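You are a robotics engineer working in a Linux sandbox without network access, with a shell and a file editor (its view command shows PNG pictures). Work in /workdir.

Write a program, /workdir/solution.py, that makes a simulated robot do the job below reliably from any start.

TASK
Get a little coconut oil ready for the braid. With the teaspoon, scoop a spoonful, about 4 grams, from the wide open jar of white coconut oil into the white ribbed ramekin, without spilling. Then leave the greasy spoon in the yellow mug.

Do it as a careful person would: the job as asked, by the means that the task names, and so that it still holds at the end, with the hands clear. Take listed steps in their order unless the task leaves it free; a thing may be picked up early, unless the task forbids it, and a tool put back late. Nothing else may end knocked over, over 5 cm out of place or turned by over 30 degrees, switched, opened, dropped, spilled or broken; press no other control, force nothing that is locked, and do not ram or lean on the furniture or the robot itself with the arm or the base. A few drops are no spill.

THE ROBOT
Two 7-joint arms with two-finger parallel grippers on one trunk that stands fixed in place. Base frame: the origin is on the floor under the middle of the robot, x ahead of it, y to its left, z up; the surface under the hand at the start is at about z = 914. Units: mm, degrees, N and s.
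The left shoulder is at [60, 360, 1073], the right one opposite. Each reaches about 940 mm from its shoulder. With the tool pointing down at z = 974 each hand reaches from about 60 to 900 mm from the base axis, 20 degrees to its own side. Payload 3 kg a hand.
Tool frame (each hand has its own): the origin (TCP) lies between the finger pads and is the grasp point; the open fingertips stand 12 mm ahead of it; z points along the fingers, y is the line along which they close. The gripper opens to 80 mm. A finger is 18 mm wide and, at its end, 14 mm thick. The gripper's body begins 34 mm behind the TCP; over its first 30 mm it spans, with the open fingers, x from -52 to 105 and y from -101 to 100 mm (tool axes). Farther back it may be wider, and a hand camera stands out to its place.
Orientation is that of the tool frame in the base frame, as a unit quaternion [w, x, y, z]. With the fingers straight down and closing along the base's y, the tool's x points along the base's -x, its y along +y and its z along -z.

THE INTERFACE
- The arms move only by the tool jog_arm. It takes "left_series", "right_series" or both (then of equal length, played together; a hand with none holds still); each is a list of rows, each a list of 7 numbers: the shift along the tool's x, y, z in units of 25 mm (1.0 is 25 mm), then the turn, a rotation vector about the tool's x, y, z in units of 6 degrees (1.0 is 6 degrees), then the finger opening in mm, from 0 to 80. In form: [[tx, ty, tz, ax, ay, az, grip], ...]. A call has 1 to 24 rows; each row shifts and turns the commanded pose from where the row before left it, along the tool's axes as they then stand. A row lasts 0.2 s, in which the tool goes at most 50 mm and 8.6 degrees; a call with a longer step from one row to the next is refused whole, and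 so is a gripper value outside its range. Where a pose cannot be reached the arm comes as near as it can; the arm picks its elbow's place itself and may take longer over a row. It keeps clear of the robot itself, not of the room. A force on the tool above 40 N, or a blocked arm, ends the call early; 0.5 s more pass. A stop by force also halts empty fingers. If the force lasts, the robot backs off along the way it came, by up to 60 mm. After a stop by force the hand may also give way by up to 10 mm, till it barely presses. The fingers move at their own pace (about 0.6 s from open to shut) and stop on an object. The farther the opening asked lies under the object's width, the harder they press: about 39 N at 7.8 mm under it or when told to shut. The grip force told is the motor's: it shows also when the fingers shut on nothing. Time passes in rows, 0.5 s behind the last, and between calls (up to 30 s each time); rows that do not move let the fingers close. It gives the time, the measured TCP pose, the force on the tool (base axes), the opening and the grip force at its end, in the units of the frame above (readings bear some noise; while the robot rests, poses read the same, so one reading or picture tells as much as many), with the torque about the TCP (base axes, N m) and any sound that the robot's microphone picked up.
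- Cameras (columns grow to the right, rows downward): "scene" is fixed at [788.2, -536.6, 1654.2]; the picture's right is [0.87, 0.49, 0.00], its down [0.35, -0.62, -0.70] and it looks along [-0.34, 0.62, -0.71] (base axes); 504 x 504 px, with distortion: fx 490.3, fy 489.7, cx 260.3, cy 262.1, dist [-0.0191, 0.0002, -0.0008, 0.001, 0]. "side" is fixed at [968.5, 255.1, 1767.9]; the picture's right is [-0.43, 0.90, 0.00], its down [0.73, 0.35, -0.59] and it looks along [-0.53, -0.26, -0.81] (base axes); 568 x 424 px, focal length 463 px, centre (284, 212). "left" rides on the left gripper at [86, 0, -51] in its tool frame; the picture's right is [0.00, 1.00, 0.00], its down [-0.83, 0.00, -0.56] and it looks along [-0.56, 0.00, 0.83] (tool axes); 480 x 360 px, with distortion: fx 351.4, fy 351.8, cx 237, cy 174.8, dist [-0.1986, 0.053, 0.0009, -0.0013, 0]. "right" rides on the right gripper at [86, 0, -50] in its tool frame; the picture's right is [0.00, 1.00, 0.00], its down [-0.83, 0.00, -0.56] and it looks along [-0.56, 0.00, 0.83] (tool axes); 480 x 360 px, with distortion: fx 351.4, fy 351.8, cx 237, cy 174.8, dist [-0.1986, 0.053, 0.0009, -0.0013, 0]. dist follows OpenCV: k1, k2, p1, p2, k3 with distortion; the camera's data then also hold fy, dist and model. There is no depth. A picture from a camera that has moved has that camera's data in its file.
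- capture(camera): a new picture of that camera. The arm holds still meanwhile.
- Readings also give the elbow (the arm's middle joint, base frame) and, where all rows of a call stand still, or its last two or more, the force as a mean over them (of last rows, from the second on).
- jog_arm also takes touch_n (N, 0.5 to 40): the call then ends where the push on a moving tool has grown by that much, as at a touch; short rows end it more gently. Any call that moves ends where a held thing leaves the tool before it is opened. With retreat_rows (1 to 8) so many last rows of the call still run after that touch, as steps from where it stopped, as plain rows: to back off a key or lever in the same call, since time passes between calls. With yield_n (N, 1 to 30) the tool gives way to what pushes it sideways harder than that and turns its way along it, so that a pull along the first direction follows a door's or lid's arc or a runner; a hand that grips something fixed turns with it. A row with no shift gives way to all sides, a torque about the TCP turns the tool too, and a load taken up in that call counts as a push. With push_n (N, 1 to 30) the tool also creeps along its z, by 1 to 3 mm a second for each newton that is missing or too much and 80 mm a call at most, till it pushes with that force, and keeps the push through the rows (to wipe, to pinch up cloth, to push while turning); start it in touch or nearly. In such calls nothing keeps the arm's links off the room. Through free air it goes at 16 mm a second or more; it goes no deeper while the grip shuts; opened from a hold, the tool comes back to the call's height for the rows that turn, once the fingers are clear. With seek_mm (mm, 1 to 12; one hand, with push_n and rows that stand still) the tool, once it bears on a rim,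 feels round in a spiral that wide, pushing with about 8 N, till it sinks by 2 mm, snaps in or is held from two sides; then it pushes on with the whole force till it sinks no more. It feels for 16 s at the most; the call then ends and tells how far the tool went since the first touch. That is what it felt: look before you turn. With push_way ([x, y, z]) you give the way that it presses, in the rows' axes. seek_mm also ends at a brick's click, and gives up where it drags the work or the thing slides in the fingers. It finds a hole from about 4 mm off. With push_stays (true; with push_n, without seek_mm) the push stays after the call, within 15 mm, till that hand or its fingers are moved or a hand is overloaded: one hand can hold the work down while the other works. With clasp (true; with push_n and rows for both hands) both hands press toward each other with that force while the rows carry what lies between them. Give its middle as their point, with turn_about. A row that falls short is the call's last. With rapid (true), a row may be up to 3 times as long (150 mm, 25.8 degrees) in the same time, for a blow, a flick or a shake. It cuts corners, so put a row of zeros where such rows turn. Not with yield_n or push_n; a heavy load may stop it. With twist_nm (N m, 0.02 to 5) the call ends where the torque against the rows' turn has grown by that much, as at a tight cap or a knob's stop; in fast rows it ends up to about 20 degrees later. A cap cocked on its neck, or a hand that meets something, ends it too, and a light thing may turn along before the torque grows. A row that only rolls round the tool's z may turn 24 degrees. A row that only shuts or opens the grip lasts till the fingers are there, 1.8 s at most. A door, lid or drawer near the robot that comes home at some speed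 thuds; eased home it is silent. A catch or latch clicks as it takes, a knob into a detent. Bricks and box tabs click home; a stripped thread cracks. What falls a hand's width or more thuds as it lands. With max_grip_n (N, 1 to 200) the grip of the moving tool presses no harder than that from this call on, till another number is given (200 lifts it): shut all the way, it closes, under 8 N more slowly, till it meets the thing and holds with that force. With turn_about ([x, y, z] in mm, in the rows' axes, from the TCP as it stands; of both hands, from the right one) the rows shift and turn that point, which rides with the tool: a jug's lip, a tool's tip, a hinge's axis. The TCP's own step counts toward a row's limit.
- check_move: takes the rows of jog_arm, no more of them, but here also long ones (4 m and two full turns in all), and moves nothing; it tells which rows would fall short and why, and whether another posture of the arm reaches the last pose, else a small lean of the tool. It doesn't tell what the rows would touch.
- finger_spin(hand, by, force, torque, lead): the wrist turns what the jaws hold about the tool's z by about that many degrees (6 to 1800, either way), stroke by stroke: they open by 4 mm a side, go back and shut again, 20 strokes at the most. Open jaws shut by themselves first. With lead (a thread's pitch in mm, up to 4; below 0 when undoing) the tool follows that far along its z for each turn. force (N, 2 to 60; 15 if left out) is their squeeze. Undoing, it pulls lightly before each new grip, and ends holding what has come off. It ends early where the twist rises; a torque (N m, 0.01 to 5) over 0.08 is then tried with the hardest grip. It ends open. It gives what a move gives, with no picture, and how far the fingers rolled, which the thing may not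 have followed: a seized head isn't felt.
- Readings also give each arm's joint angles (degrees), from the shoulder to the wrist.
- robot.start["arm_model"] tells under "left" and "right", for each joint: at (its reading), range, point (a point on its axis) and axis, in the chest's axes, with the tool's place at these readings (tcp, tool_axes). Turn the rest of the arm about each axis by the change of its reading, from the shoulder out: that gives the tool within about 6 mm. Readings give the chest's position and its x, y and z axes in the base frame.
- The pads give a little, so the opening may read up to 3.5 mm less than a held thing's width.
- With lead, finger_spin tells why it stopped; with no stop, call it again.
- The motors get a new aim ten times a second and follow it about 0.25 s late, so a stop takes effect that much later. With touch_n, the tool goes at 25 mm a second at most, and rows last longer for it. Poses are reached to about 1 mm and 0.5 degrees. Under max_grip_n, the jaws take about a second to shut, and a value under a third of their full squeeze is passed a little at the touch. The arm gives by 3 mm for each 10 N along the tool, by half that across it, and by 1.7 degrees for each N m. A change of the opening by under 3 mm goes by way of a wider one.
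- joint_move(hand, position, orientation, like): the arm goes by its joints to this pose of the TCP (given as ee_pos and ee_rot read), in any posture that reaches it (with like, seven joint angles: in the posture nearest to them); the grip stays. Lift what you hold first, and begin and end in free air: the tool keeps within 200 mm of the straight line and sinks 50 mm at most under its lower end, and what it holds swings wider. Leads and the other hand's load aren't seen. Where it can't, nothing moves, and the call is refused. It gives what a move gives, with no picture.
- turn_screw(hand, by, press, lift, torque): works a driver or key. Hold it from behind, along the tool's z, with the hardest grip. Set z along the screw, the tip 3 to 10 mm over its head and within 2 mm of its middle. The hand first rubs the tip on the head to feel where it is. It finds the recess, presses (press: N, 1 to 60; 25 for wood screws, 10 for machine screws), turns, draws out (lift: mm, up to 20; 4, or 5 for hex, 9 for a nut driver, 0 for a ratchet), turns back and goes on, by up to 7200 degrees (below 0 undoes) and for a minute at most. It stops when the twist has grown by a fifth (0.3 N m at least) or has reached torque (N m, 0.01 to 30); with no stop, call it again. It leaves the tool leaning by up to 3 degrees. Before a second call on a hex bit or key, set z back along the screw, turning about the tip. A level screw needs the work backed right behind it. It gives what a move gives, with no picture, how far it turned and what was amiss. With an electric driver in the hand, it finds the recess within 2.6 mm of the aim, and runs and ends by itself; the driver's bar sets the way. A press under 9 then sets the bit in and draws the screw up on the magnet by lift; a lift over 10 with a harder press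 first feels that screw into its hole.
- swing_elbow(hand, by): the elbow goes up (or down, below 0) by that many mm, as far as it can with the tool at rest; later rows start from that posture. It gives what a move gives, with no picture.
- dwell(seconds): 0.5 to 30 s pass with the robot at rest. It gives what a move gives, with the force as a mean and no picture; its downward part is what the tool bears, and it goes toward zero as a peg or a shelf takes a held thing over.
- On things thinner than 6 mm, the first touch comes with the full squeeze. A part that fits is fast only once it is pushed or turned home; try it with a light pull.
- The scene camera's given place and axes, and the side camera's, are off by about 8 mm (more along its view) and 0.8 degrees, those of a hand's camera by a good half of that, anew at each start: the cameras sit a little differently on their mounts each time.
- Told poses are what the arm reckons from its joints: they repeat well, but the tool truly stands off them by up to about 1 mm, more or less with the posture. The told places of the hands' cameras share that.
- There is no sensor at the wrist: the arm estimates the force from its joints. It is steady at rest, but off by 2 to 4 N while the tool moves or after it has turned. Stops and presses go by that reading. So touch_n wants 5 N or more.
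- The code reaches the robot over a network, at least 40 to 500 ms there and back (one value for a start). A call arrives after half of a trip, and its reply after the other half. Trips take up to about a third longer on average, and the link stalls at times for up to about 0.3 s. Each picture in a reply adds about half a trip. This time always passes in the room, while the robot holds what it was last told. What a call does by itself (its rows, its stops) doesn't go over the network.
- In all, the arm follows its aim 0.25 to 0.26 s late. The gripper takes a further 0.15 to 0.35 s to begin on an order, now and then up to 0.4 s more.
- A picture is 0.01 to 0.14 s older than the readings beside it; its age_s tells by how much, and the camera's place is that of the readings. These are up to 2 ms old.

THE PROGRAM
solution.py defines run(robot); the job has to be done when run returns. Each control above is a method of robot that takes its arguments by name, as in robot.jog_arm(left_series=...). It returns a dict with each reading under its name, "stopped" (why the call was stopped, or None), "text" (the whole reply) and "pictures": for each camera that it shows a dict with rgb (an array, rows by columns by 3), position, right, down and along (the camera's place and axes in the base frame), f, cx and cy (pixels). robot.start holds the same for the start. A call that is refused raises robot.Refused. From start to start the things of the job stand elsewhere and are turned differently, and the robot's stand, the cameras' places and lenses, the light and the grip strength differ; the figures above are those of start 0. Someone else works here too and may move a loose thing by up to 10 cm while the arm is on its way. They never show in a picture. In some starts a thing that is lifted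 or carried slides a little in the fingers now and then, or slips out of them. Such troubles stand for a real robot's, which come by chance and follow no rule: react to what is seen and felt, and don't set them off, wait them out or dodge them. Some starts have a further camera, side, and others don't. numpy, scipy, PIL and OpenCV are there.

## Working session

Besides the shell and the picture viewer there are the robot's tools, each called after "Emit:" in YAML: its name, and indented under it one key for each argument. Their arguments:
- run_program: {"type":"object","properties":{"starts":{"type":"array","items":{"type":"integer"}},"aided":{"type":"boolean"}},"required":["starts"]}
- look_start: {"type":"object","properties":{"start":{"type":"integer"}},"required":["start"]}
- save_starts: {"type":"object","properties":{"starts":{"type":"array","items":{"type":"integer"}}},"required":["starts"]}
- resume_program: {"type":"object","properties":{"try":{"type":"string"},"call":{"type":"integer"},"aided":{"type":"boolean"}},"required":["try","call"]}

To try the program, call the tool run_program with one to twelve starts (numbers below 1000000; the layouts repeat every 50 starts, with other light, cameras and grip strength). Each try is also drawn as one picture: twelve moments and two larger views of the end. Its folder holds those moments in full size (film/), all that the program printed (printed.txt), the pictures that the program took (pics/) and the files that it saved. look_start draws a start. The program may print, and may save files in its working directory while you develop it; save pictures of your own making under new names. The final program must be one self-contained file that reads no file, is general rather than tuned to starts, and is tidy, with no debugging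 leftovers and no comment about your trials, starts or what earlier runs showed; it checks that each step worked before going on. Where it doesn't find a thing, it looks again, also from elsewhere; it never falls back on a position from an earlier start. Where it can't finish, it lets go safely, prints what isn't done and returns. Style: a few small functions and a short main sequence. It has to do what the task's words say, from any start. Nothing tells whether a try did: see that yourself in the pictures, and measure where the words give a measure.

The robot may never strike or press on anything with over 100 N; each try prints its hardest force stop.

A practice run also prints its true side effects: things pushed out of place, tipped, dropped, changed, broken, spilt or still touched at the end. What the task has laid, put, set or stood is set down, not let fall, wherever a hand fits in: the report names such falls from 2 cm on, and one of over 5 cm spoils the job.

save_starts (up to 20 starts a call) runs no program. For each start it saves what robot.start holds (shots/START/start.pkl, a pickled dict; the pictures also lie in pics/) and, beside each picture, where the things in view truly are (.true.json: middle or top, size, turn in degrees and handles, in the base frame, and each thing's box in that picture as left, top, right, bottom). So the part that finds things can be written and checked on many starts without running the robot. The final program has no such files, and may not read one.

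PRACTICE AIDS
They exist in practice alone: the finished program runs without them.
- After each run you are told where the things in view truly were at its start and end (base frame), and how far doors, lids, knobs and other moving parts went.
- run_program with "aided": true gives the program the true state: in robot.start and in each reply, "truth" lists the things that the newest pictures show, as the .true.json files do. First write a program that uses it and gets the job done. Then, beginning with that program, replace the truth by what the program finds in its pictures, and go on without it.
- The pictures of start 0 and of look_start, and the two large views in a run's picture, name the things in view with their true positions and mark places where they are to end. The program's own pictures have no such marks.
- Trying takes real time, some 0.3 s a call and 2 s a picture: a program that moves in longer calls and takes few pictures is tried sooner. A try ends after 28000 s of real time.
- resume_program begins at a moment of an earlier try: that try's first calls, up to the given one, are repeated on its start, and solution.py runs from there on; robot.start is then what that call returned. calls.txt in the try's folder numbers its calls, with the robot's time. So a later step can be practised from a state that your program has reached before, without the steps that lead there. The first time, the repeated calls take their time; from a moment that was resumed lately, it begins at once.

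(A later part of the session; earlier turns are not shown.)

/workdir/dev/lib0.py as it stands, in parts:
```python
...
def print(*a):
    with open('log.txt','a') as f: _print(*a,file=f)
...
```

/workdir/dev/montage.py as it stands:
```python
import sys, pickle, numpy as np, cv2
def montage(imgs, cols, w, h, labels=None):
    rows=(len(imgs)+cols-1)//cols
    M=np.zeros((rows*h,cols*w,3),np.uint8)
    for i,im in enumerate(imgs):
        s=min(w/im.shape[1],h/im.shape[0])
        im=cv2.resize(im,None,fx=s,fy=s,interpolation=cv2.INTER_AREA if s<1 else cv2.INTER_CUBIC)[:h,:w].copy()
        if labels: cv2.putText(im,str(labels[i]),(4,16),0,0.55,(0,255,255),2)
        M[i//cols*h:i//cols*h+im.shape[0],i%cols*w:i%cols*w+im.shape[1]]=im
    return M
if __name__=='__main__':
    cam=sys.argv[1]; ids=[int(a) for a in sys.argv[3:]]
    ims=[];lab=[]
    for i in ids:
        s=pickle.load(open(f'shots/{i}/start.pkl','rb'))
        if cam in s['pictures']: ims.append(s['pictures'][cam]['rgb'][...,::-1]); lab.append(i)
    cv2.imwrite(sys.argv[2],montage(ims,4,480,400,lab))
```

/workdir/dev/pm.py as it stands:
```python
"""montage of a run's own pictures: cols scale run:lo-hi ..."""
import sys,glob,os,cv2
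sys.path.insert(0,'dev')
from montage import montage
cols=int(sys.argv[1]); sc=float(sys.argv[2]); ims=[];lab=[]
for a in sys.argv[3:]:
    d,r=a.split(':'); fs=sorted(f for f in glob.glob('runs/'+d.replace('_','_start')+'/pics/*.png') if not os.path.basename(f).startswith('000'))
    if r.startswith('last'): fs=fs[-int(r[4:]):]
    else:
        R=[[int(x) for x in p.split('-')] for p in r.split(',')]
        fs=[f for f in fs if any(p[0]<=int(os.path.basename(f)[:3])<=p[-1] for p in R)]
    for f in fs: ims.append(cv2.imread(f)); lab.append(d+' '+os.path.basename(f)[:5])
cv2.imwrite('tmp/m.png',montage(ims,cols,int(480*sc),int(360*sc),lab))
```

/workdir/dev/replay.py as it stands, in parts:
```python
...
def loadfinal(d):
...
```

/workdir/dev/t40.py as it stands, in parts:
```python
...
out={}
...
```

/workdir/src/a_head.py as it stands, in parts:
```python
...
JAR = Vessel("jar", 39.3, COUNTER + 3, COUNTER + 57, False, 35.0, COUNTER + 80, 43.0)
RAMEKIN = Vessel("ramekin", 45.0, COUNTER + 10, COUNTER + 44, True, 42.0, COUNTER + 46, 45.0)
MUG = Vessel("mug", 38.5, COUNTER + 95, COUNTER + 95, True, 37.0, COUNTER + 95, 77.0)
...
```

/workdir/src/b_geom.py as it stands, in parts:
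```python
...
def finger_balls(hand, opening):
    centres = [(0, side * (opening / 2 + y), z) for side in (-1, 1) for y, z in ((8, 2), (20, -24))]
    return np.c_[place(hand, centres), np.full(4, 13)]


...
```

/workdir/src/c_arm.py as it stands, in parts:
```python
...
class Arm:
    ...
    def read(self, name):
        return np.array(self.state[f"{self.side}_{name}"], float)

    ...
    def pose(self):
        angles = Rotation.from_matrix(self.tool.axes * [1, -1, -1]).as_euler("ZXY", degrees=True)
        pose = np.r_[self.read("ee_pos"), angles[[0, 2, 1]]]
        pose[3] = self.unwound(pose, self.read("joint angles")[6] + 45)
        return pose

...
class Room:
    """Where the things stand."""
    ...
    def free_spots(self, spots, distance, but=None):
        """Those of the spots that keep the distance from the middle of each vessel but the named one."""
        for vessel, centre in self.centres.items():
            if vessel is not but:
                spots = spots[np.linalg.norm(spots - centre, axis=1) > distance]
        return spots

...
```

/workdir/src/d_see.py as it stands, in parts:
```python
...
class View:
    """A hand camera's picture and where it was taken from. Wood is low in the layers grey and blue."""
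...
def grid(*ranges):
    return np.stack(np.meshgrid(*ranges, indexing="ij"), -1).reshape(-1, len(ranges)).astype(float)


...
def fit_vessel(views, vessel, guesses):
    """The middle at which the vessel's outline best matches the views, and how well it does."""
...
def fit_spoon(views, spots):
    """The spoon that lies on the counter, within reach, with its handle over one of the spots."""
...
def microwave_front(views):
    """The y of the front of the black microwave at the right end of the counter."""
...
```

View /workdir/tmp/e.png

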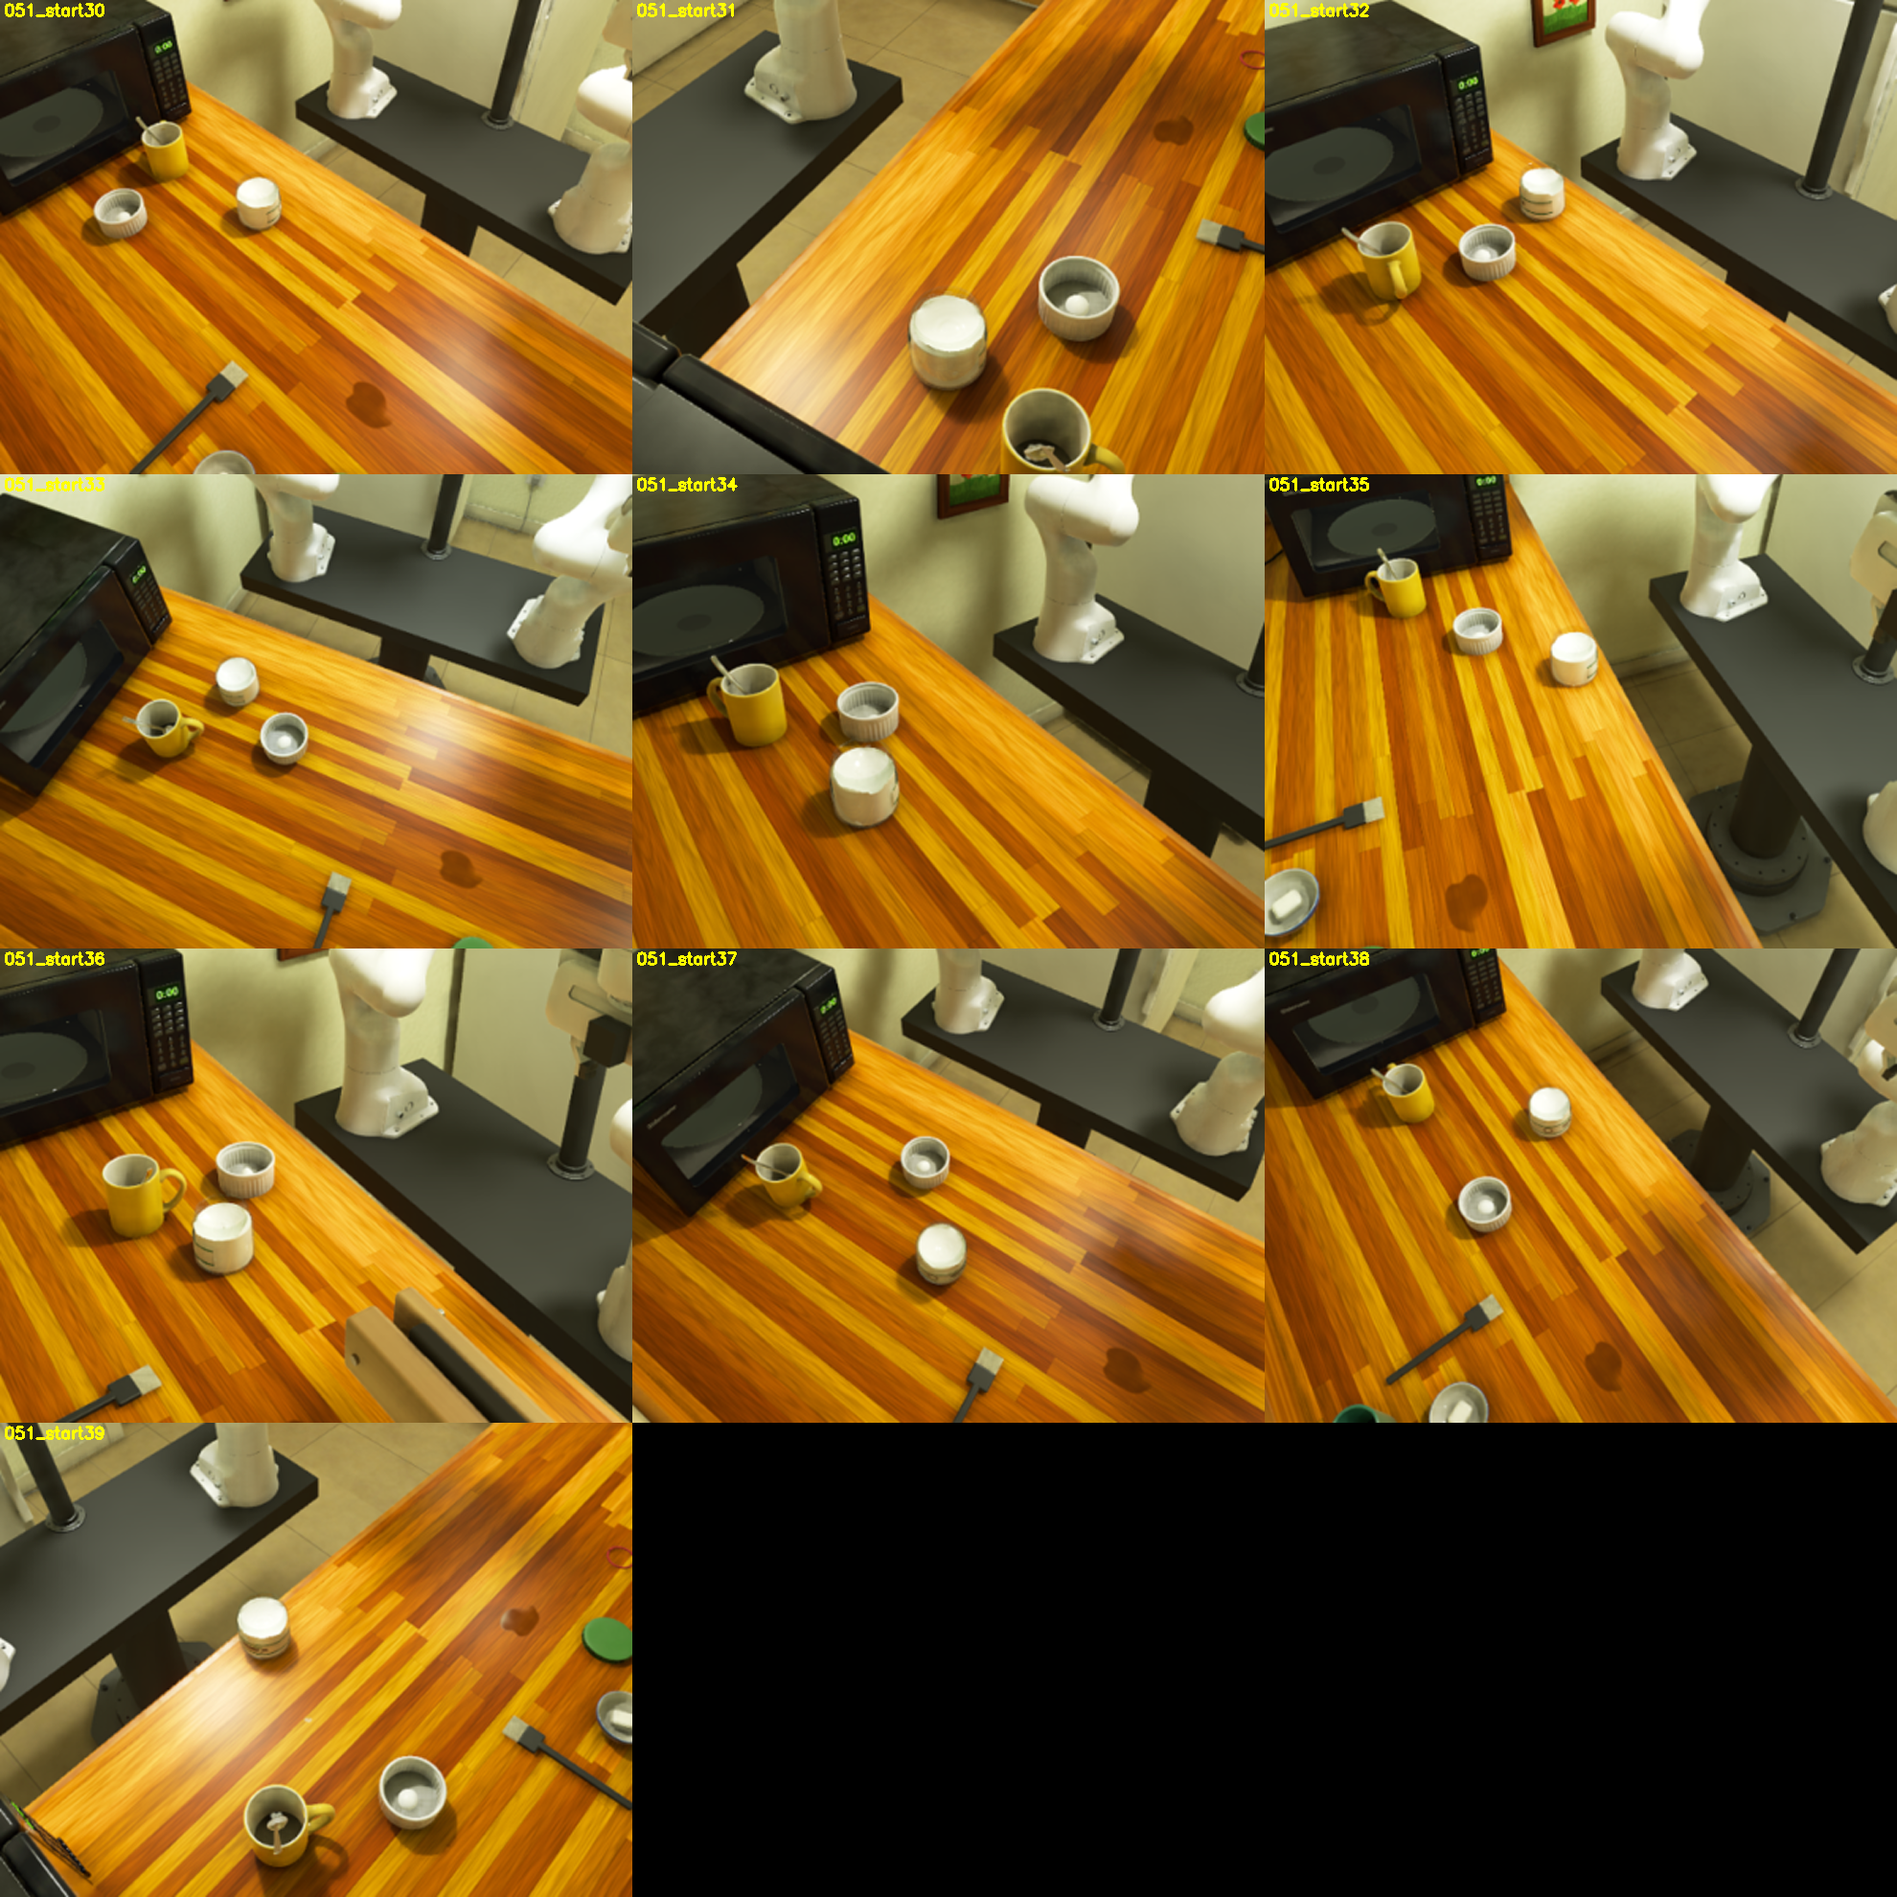

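```bash
cd /workdir && head -5 runs/051_start37/calls.txt | cut -c1-200; for s in 30 31 32 33 34 35 36 37 38 39; do echo "$s: $(grep -i -E 'left the tool|stopp|thud|slip' runs/051_start$s/calls.txt | cut -c1-110 | tr '\n' ';')"; done; cat dev/replay.py | head -50; python dev/pm.py 4 0.8 051_34:last4 051_35:last4 051_36:last4 051_32:last4
```

```text
1 2.6 s jog_arm
2 2.8 s check_move
3 4.6 s jog_arm
4 4.8 s capture
5 5.0 s check_move
30: 
31: 
32: 
33: 
34: 
35: 
36: 
37: 
38: 
39: 
exec(open('dev/off.py').read())
import json
def loadfinal(d):
    k=int(d.split('start')[1]); S=pickle.load(open(f'shots/{k}/start.pkl','rb')); told={}; M={}; E=[]
    for side in ('left','right'):
        p=S['pictures'][side]; tool=Frame(np.array(S[side+'_ee_pos']),Rotation.from_quat(np.roll(S[side+'_ee_rot'],-1)).as_matrix())
        told[side]=Frame((p['position']-tool.origin)@tool.axes,tool.axes.T@np.transpose([p[a] for a in('right','down','along')])); M[side]=camera_mount(p,tool,80.)
    for f in sorted(glob.glob(d+'/pics/*.png')):
        n=int(os.path.basename(f)[:3]); side=os.path.basename(f)[4:-4]
        if n==0: continue
        p=json.load(open(f[:-3]+'json')); p['rgb']=cv2.imread(f)[...,::-1].copy()
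        R=Rotation.from_matrix(np.transpose([p[a] for a in('right','down','along')])@told[side].axes.T).as_matrix(); tool=Frame(p['position']-R@told[side].origin,R)
        E.append(dict(n=n,side=side,pic=p,tool=tool,hand=np.r_[tool.origin,Rotation.from_matrix(R*[1,-1,-1]).as_euler('ZXY',degrees=True)[[0,2,1]]]))
    for side,y in (('left',280),('right',-150)):
        vs=[View(e['pic'],e['tool'],M[side],finger_balls(e['hand'],80)) for e in E[:6] if e['side']==side]
        M[side]=aligned_mount(M[side],vs,grid(range(500,780,6),range(y-140,y+160,6),[COUNTER]))
    for e in E: e['mount']=M[e['side']]; e['bare']=View(e['pic'],e['tool'],e['mount'],finger_balls(e['hand'],5))
    return {e['n']:e for e in E}
def hidden(e,hold): return View(e['pic'],e['tool'],e['mount'],np.vstack([finger_balls(e['hand'],5),spoon_balls(hold.spoon(e['hand']))]))
```

View /workdir/tmp/m.png

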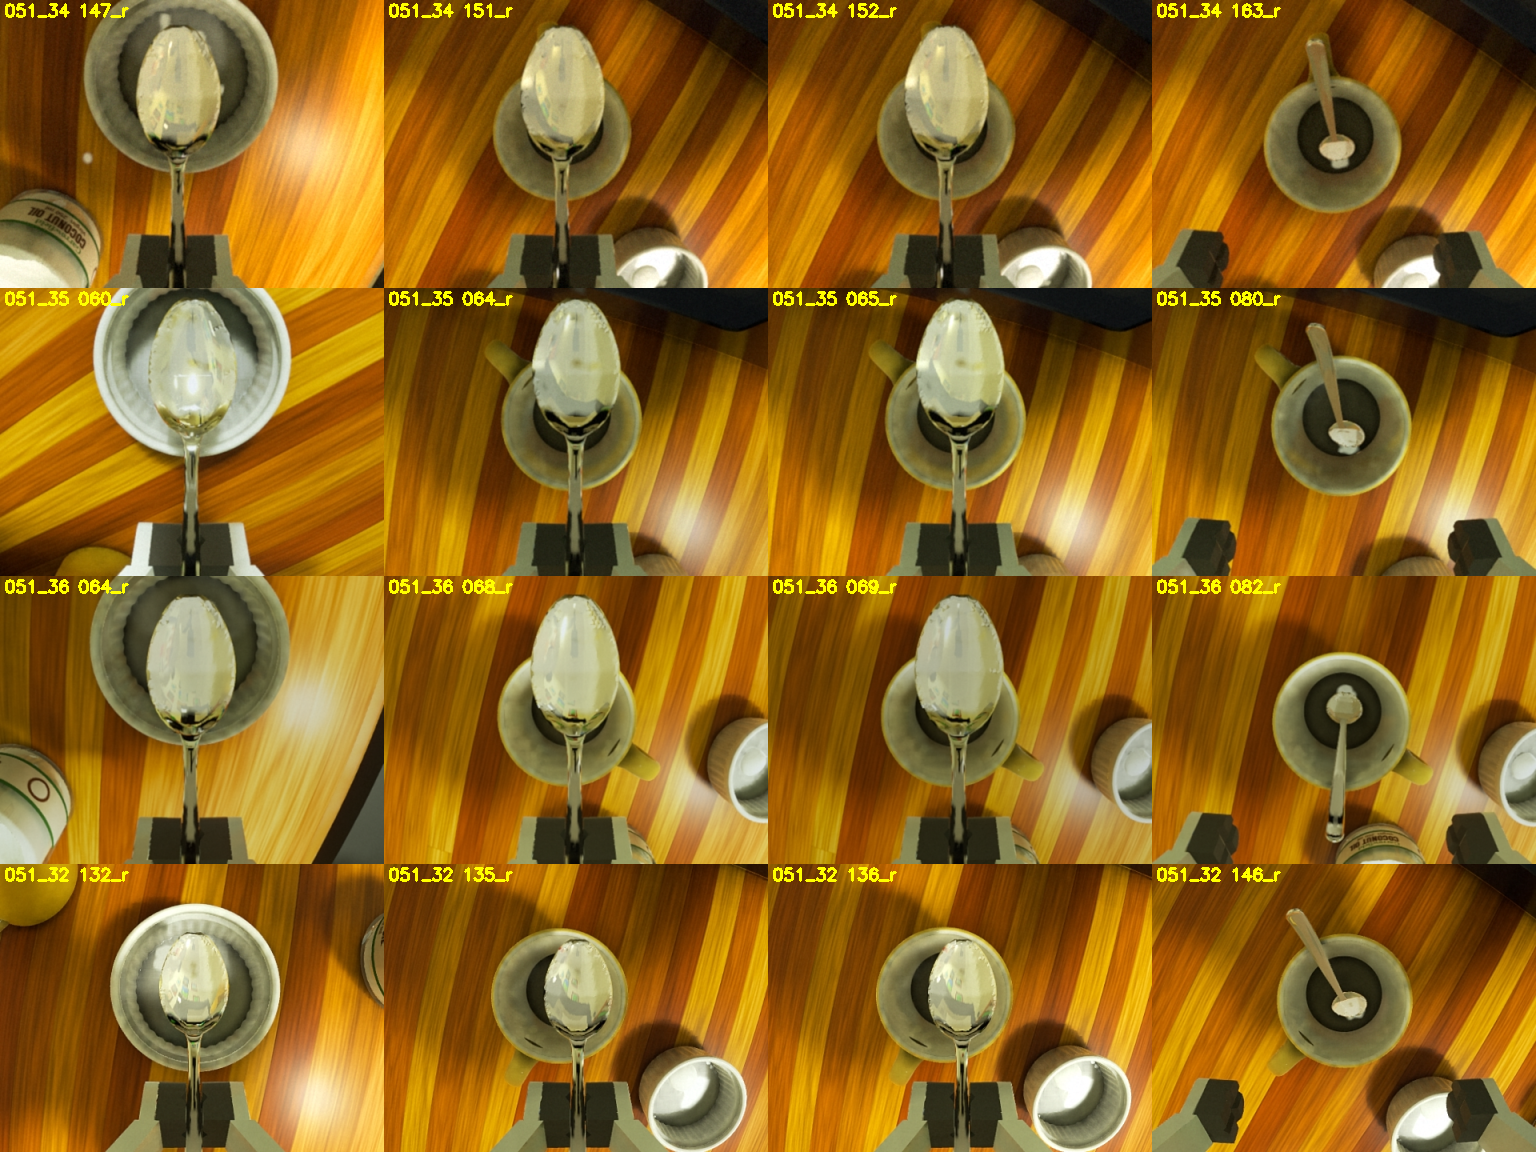

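```bash
cd /workdir && ls runs/051_start35/film; python - <<'EOF'
import cv2,glob
for f in glob.glob('runs/051_start35/film/*')[:20]: print(f[-20:],cv2.imread(f).shape,end='; ')
print(cv2.imread('runs/051_start35/film.png').shape)
EOF
python dev/pm.py 8 0.5 051_37:25-400; cp tmp/m.png tmp/m1.png;  python dev/pm.py 8 0.5 051_39:25-400 051_34:25-135
```

```text
00_0s.png
01_16s.png
02_22s.png
03_54s.png
04_72s.png
05_81s.png
06_95s.png
07_105s.png
08_120s.png
09_134s.png
10_141s.png
11_155s.png
rt35/film/06_95s.png (400, 640, 3); rt35/film/05_81s.png (400, 640, 3); t35/film/08_120s.png (400, 640, 3); rt35/film/01_16s.png (400, 640, 3); rt35/film/03_54s.png (400, 640, 3); t35/film/10_141s.png (400, 640, 3); t35/film/11_155s.png (400, 640, 3); rt35/film/04_72s.png (400, 640, 3); art35/film/00_0s.png (400, 640, 3); t35/film/07_105s.png (400, 640, 3); rt35/film/02_22s.png (400, 640, 3); t35/film/09_134s.png (400, 640, 3); (1000, 1280, 3)
```

View /workdir/runs/051_start35/film.png

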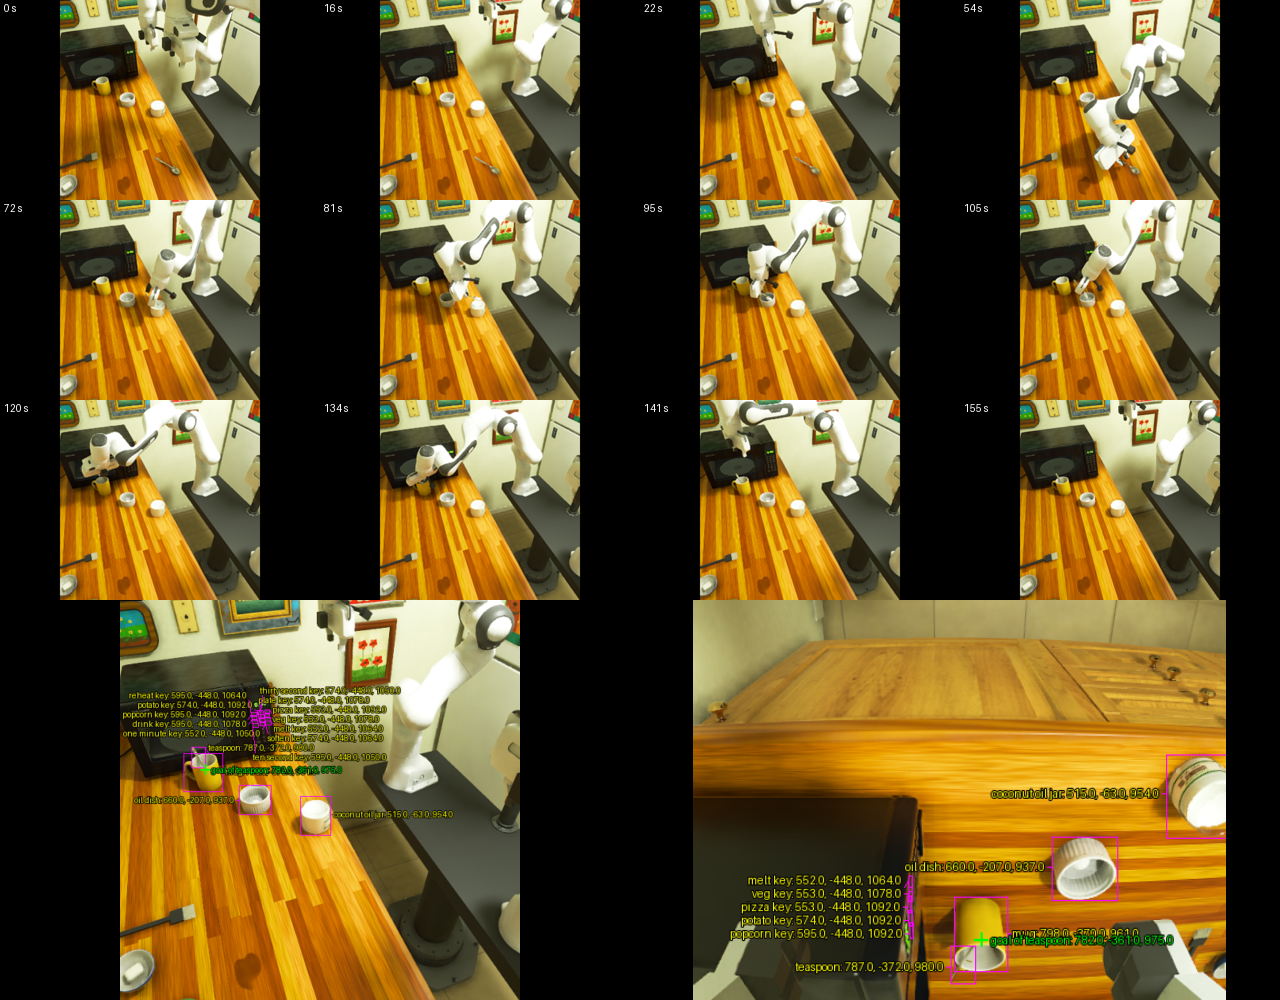

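View /workdir/tmp/m1.png

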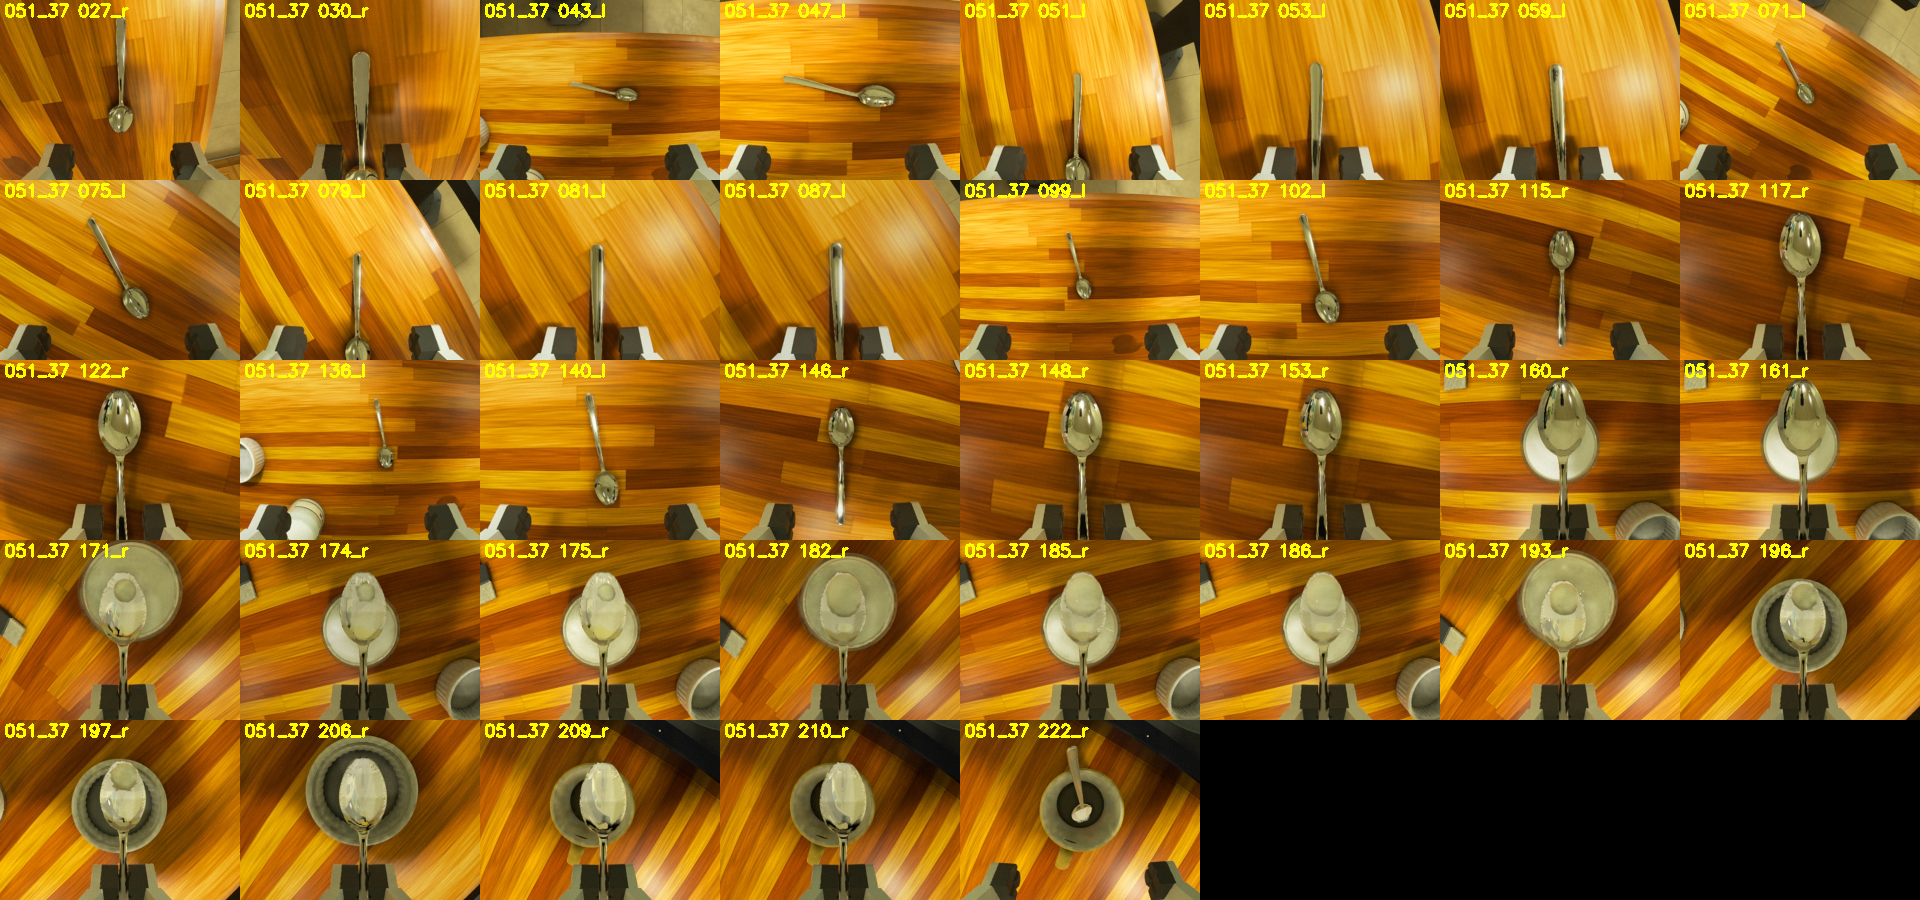

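View /workdir/tmp/m.png

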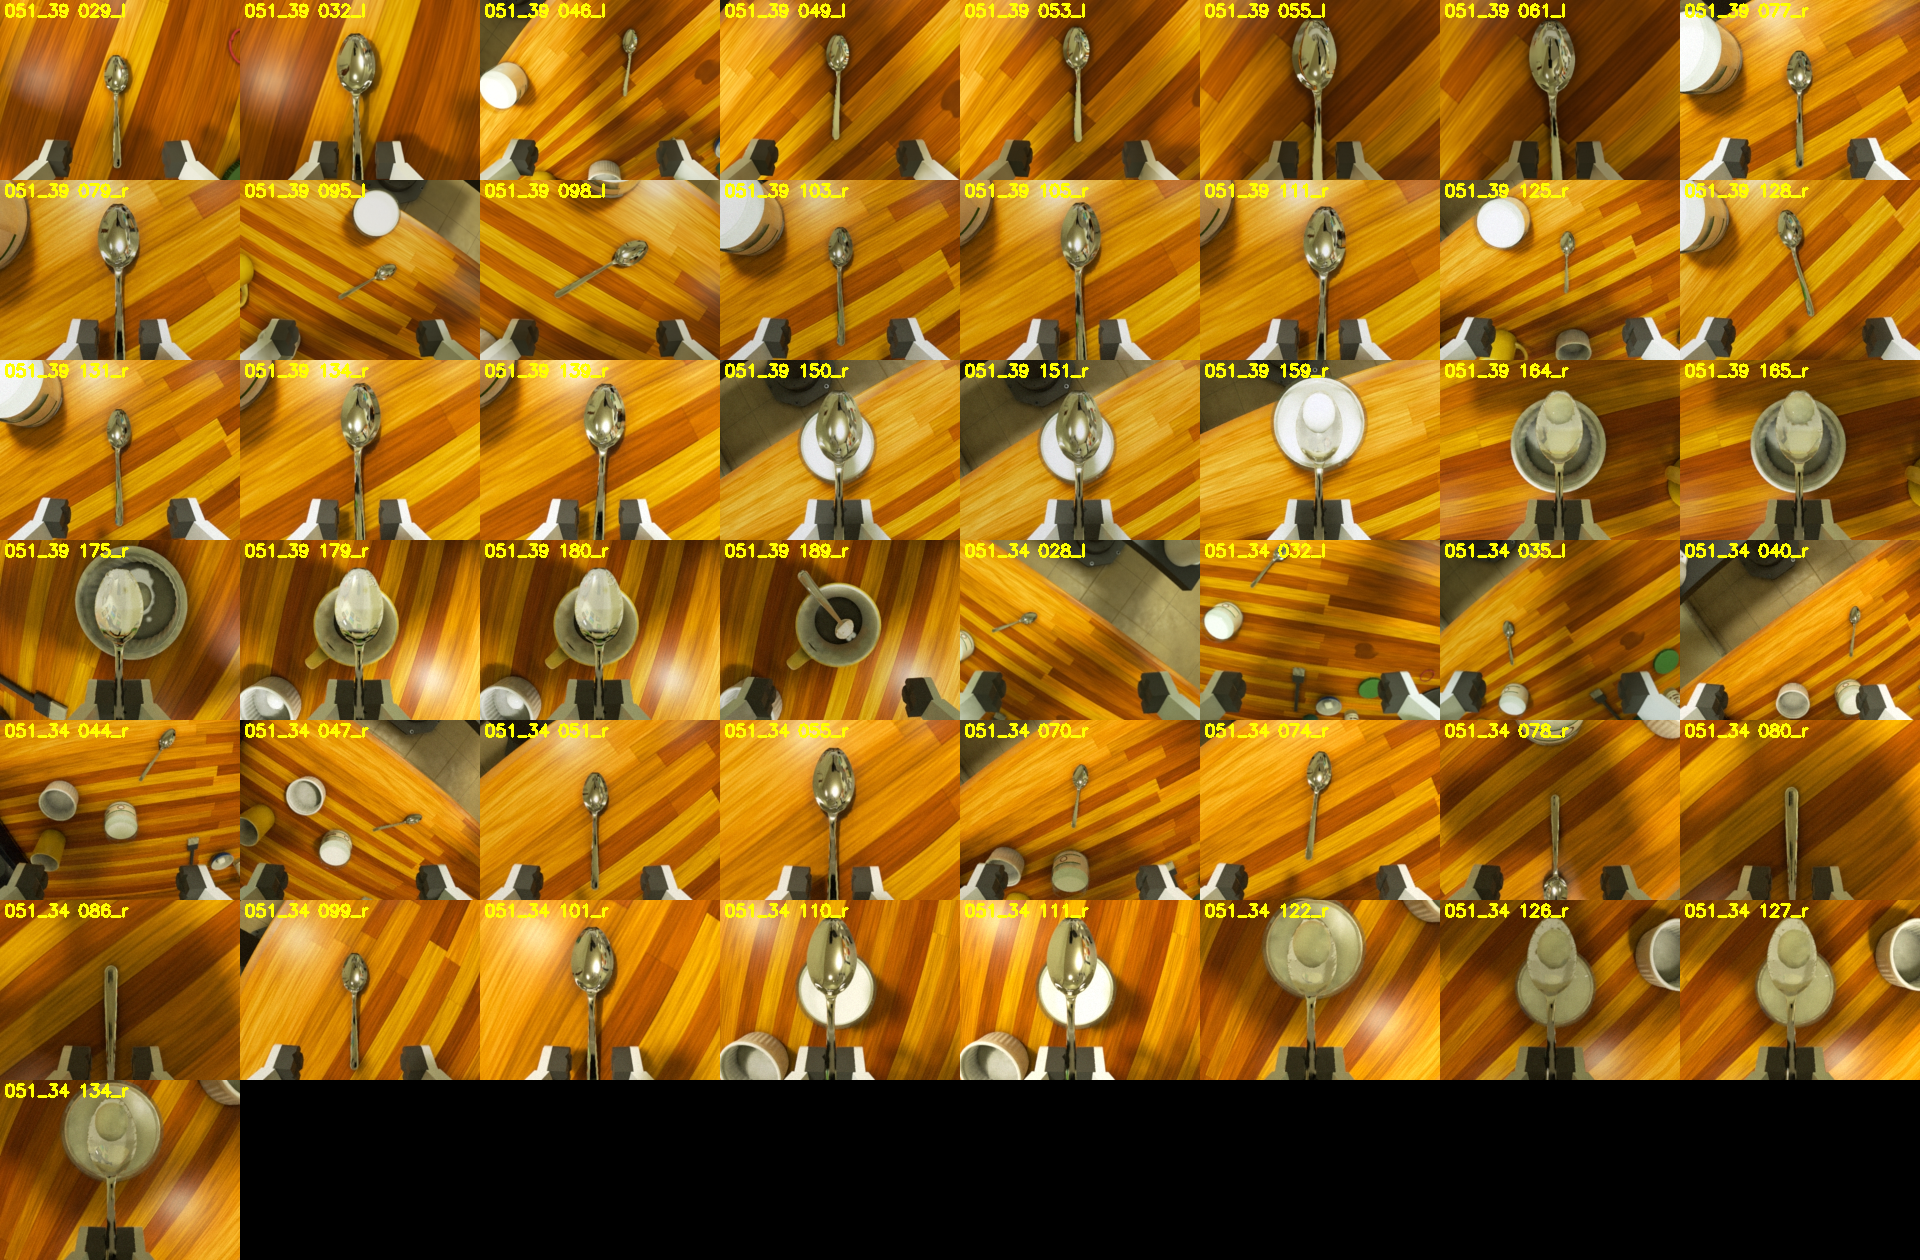

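Emit:
save_starts:
  starts: [30,31,32,33,34,35,36,37,38,39]

```text
shots/30: start.pkl, pics/000_scene.true.json, pics/000_right.true.json, pics/000_left.true.json, pics/000_side.true.json
shots/31: start.pkl, pics/000_scene.true.json, pics/000_right.true.json, pics/000_left.true.json, pics/000_side.true.json
shots/32: start.pkl, pics/000_scene.true.json, pics/000_right.true.json, pics/000_left.true.json, pics/000_side.true.json
shots/33: start.pkl, pics/000_scene.true.json, pics/000_right.true.json, pics/000_left.true.json, pics/000_side.true.json
shots/34: start.pkl, pics/000_scene.true.json, pics/000_right.true.json, pics/000_left.true.json, pics/000_side.true.json
shots/35: start.pkl, pics/000_scene.true.json, pics/000_right.true.json, pics/000_left.true.json, pics/000_side.true.json
shots/36: start.pkl, pics/000_scene.true.json, pics/000_right.true.json, pics/000_left.true.json, pics/000_side.true.json
shots/37: start.pkl, pics/000_scene.true.json, pics/000_right.true.json, pics/000_left.true.json, pics/000_side.true.json
shots/38: start.pkl, pics/000_scene.true.json, pics/000_right.true.json, pics/000_left.true.json, pics/000_side.true.json
shots/39: start.pkl, pics/000_scene.true.json, pics/000_right.true.json, pics/000_left.true.json, pics/000_side.true.json
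```

```bash
cd /workdir && python dev/pm.py 10 0.4 051_30:25-72 051_31:25-105 051_32:25-125 051_33:25-100 051_38:25-95; python - <<'EOF'
import cv2,sys
sys.path.insert(0,'dev')
from montage import montage
a=cv2.imread('runs/051_start35/film/00_0s.png')[175:225,228:278]; b=cv2.imread('runs/051_start35/film/11_155s.png')[175:225,228:278]
import glob
fs=sorted(glob.glob('runs/051_start35/pics/*.png'))
ims=[cv2.resize(x,(360,360),interpolation=cv2.INTER_CUBIC) for x in (a,b)]+[cv2.imread(f)[0:240,120:360] for f in fs[-5:-3]]
cv2.imwrite('tmp/z.png',montage(ims,4,360,360,['start','end','before wipe','after wipe']))
EOF
```

```text
(no output)
```

View /workdir/tmp/z.png

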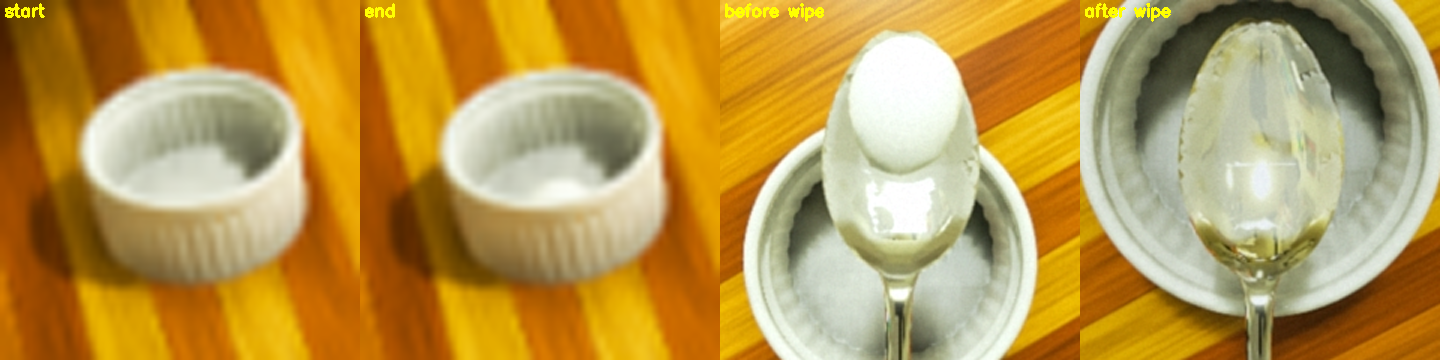

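View /workdir/tmp/m.png

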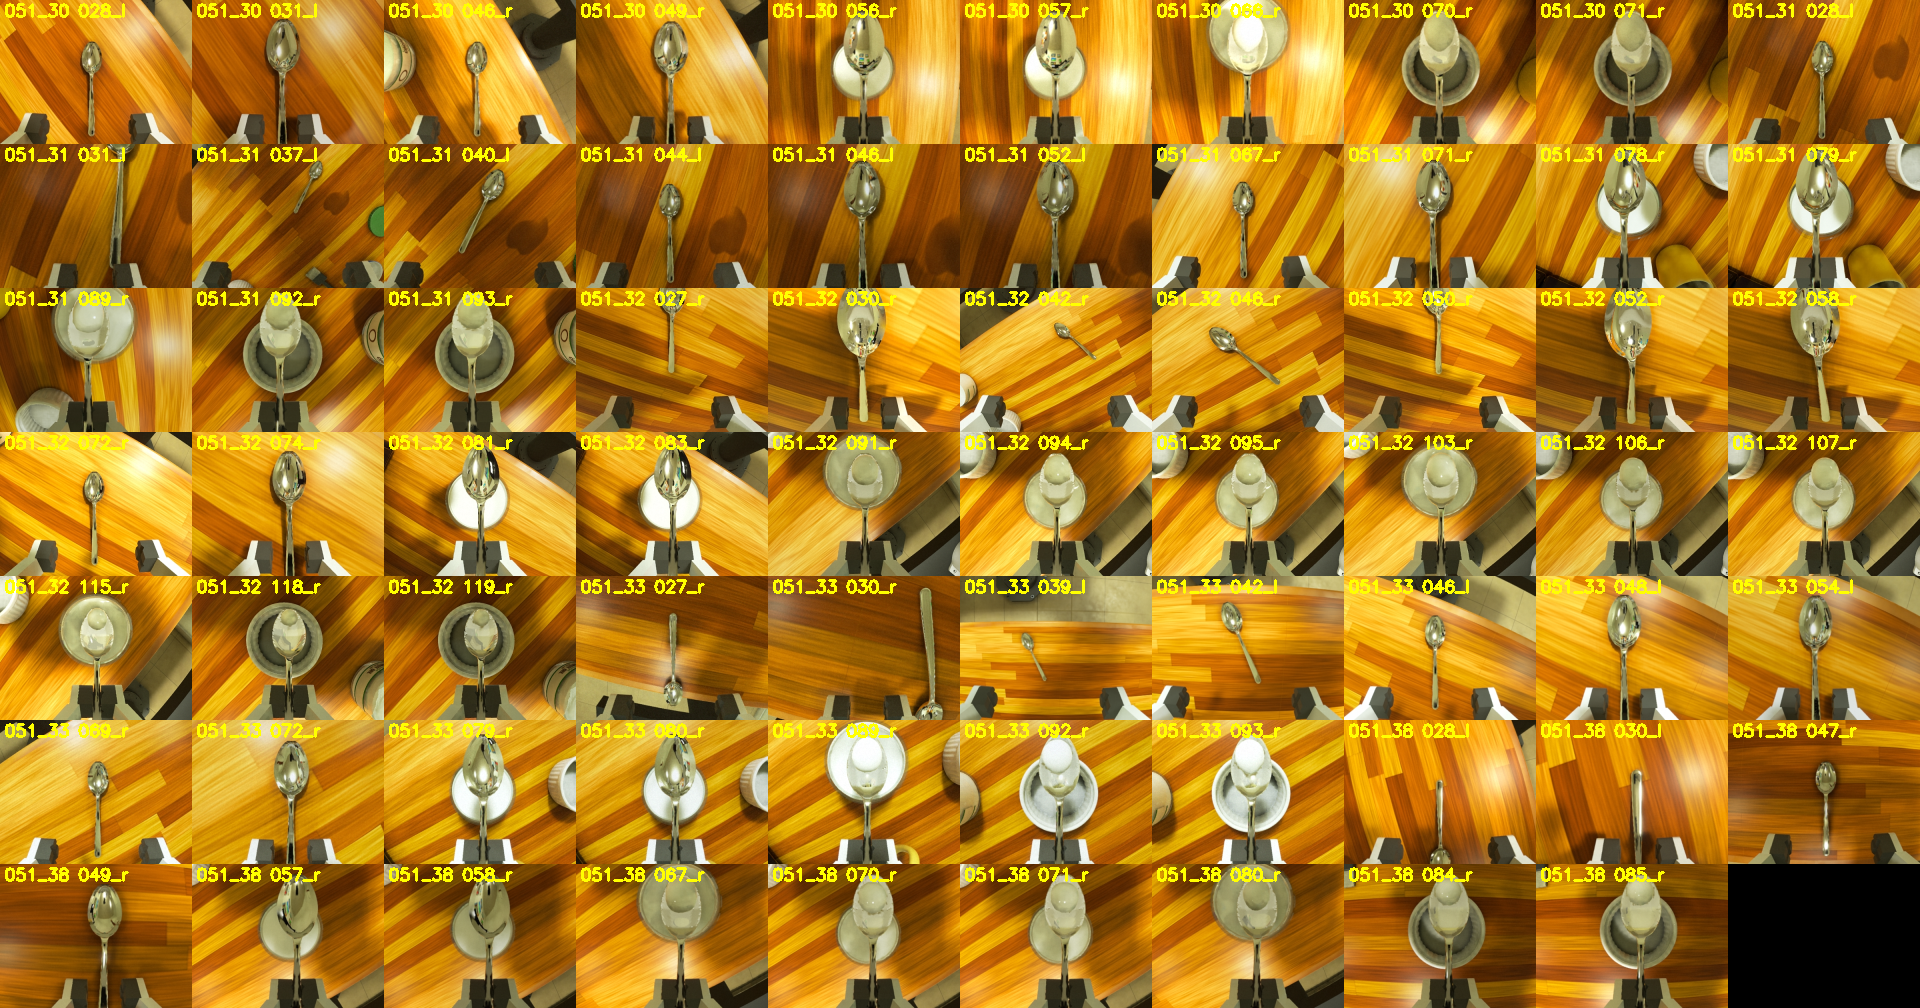

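```bash
cd /workdir && cat > dev/t65.py <<'EOF'
exec(open('dev/replay.py').read())
for d in sys.argv[1:]:
    E=list(loadfinal('runs/'+d.replace('_','_start')).values())[:6]
    views=[View(e['pic'],e['tool'],e['mount'],finger_balls(e['hand'],80)) for e in E]
    room=Room(); counter = grid(range(340, 880, 4), range(-440, 580, 4)); out=[]
    for vessel in (JAR,RAMEKIN,MUG):
        spots = room.free_spots(counter[counter[:, 1] < 250], 70)
        room.centres[vessel], match = fit_vessel(views, vessel, spots); out.append(f'{vessel.name} {room.centres[vessel].round()} {match:.2f}')
    sp=fit_spoon(views, room.free_spots(counter, 50))
    print(d,*out,'spoon',sp.pose[[0,1,3]].round(),round(sp.match,2),microwave_front(views),flush=True)
EOF
(timeout 560 python dev/t65.py 051_34 051_30 051_31 051_32 051_33 & timeout 560 python dev/t65.py 051_35 051_36 051_37 051_38 051_39; wait); python dev/pm.py 3 0.9 051_34:1-24
```

```text
051_34 jar [730. -50.] 0.71 ramekin [ 650. -186.] 0.87 mug [ 787. -266.] 0.49 spoon [590.  51. 144.] 0.58 -396.0
051_35 jar [516. -64.] 0.82 ramekin [ 661. -207.] 0.93 mug [ 780. -358.] 0.37 spoon [585. 265. 122.] 0.82 -444.0
051_30 jar [ 635. -105.] 0.91 ramekin [ 826. -281.] 0.55 mug [ 676. -339.] 0.58 spoon [596. 304. 233.] 0.86 -444.0
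051_36 jar [598.  18.] 0.79 ramekin [ 488. -110.] 0.79 mug [ 667. -116.] 0.79 spoon [408. 151. 170.] 0.63 -396.0
051_31 jar [ 637. -117.] 0.88 ramekin [734.  12.] 0.84 mug [ 780. -186.] 0.58 spoon [654. 304. 113.] 0.87 -352.0
051_37 jar [740.  58.] 0.77 ramekin [606. -70.] 0.94 mug [ 776. -251.] 0.45 spoon [513. 242.  80.] 0.82 -348.0
051_32 jar [ 490. -230.] 0.78 ramekin [ 644. -181.] 0.96 mug [ 775. -244.] 0.46 spoon [539. 122. 204.] 0.6 -396.0
051_38 jar [604. -47.] 0.85 ramekin [799.  56.] 0.76 mug [ 816. -225.] 0.44 spoon [604. 346.  75.] 0.86 -352.0
051_33 jar [ 568. -227.] 0.83 ramekin [642. -86.] 0.95 mug [ 720. -297.] 0.52 spoon [455. 292. 193.] 0.76 -440.0
051_39 jar [491.  16.] 0.76 ramekin [827. -32.] 0.73 mug [ 730. -194.] 0.65 spoon [704. 440. 109.] 0.83 -400.0
```

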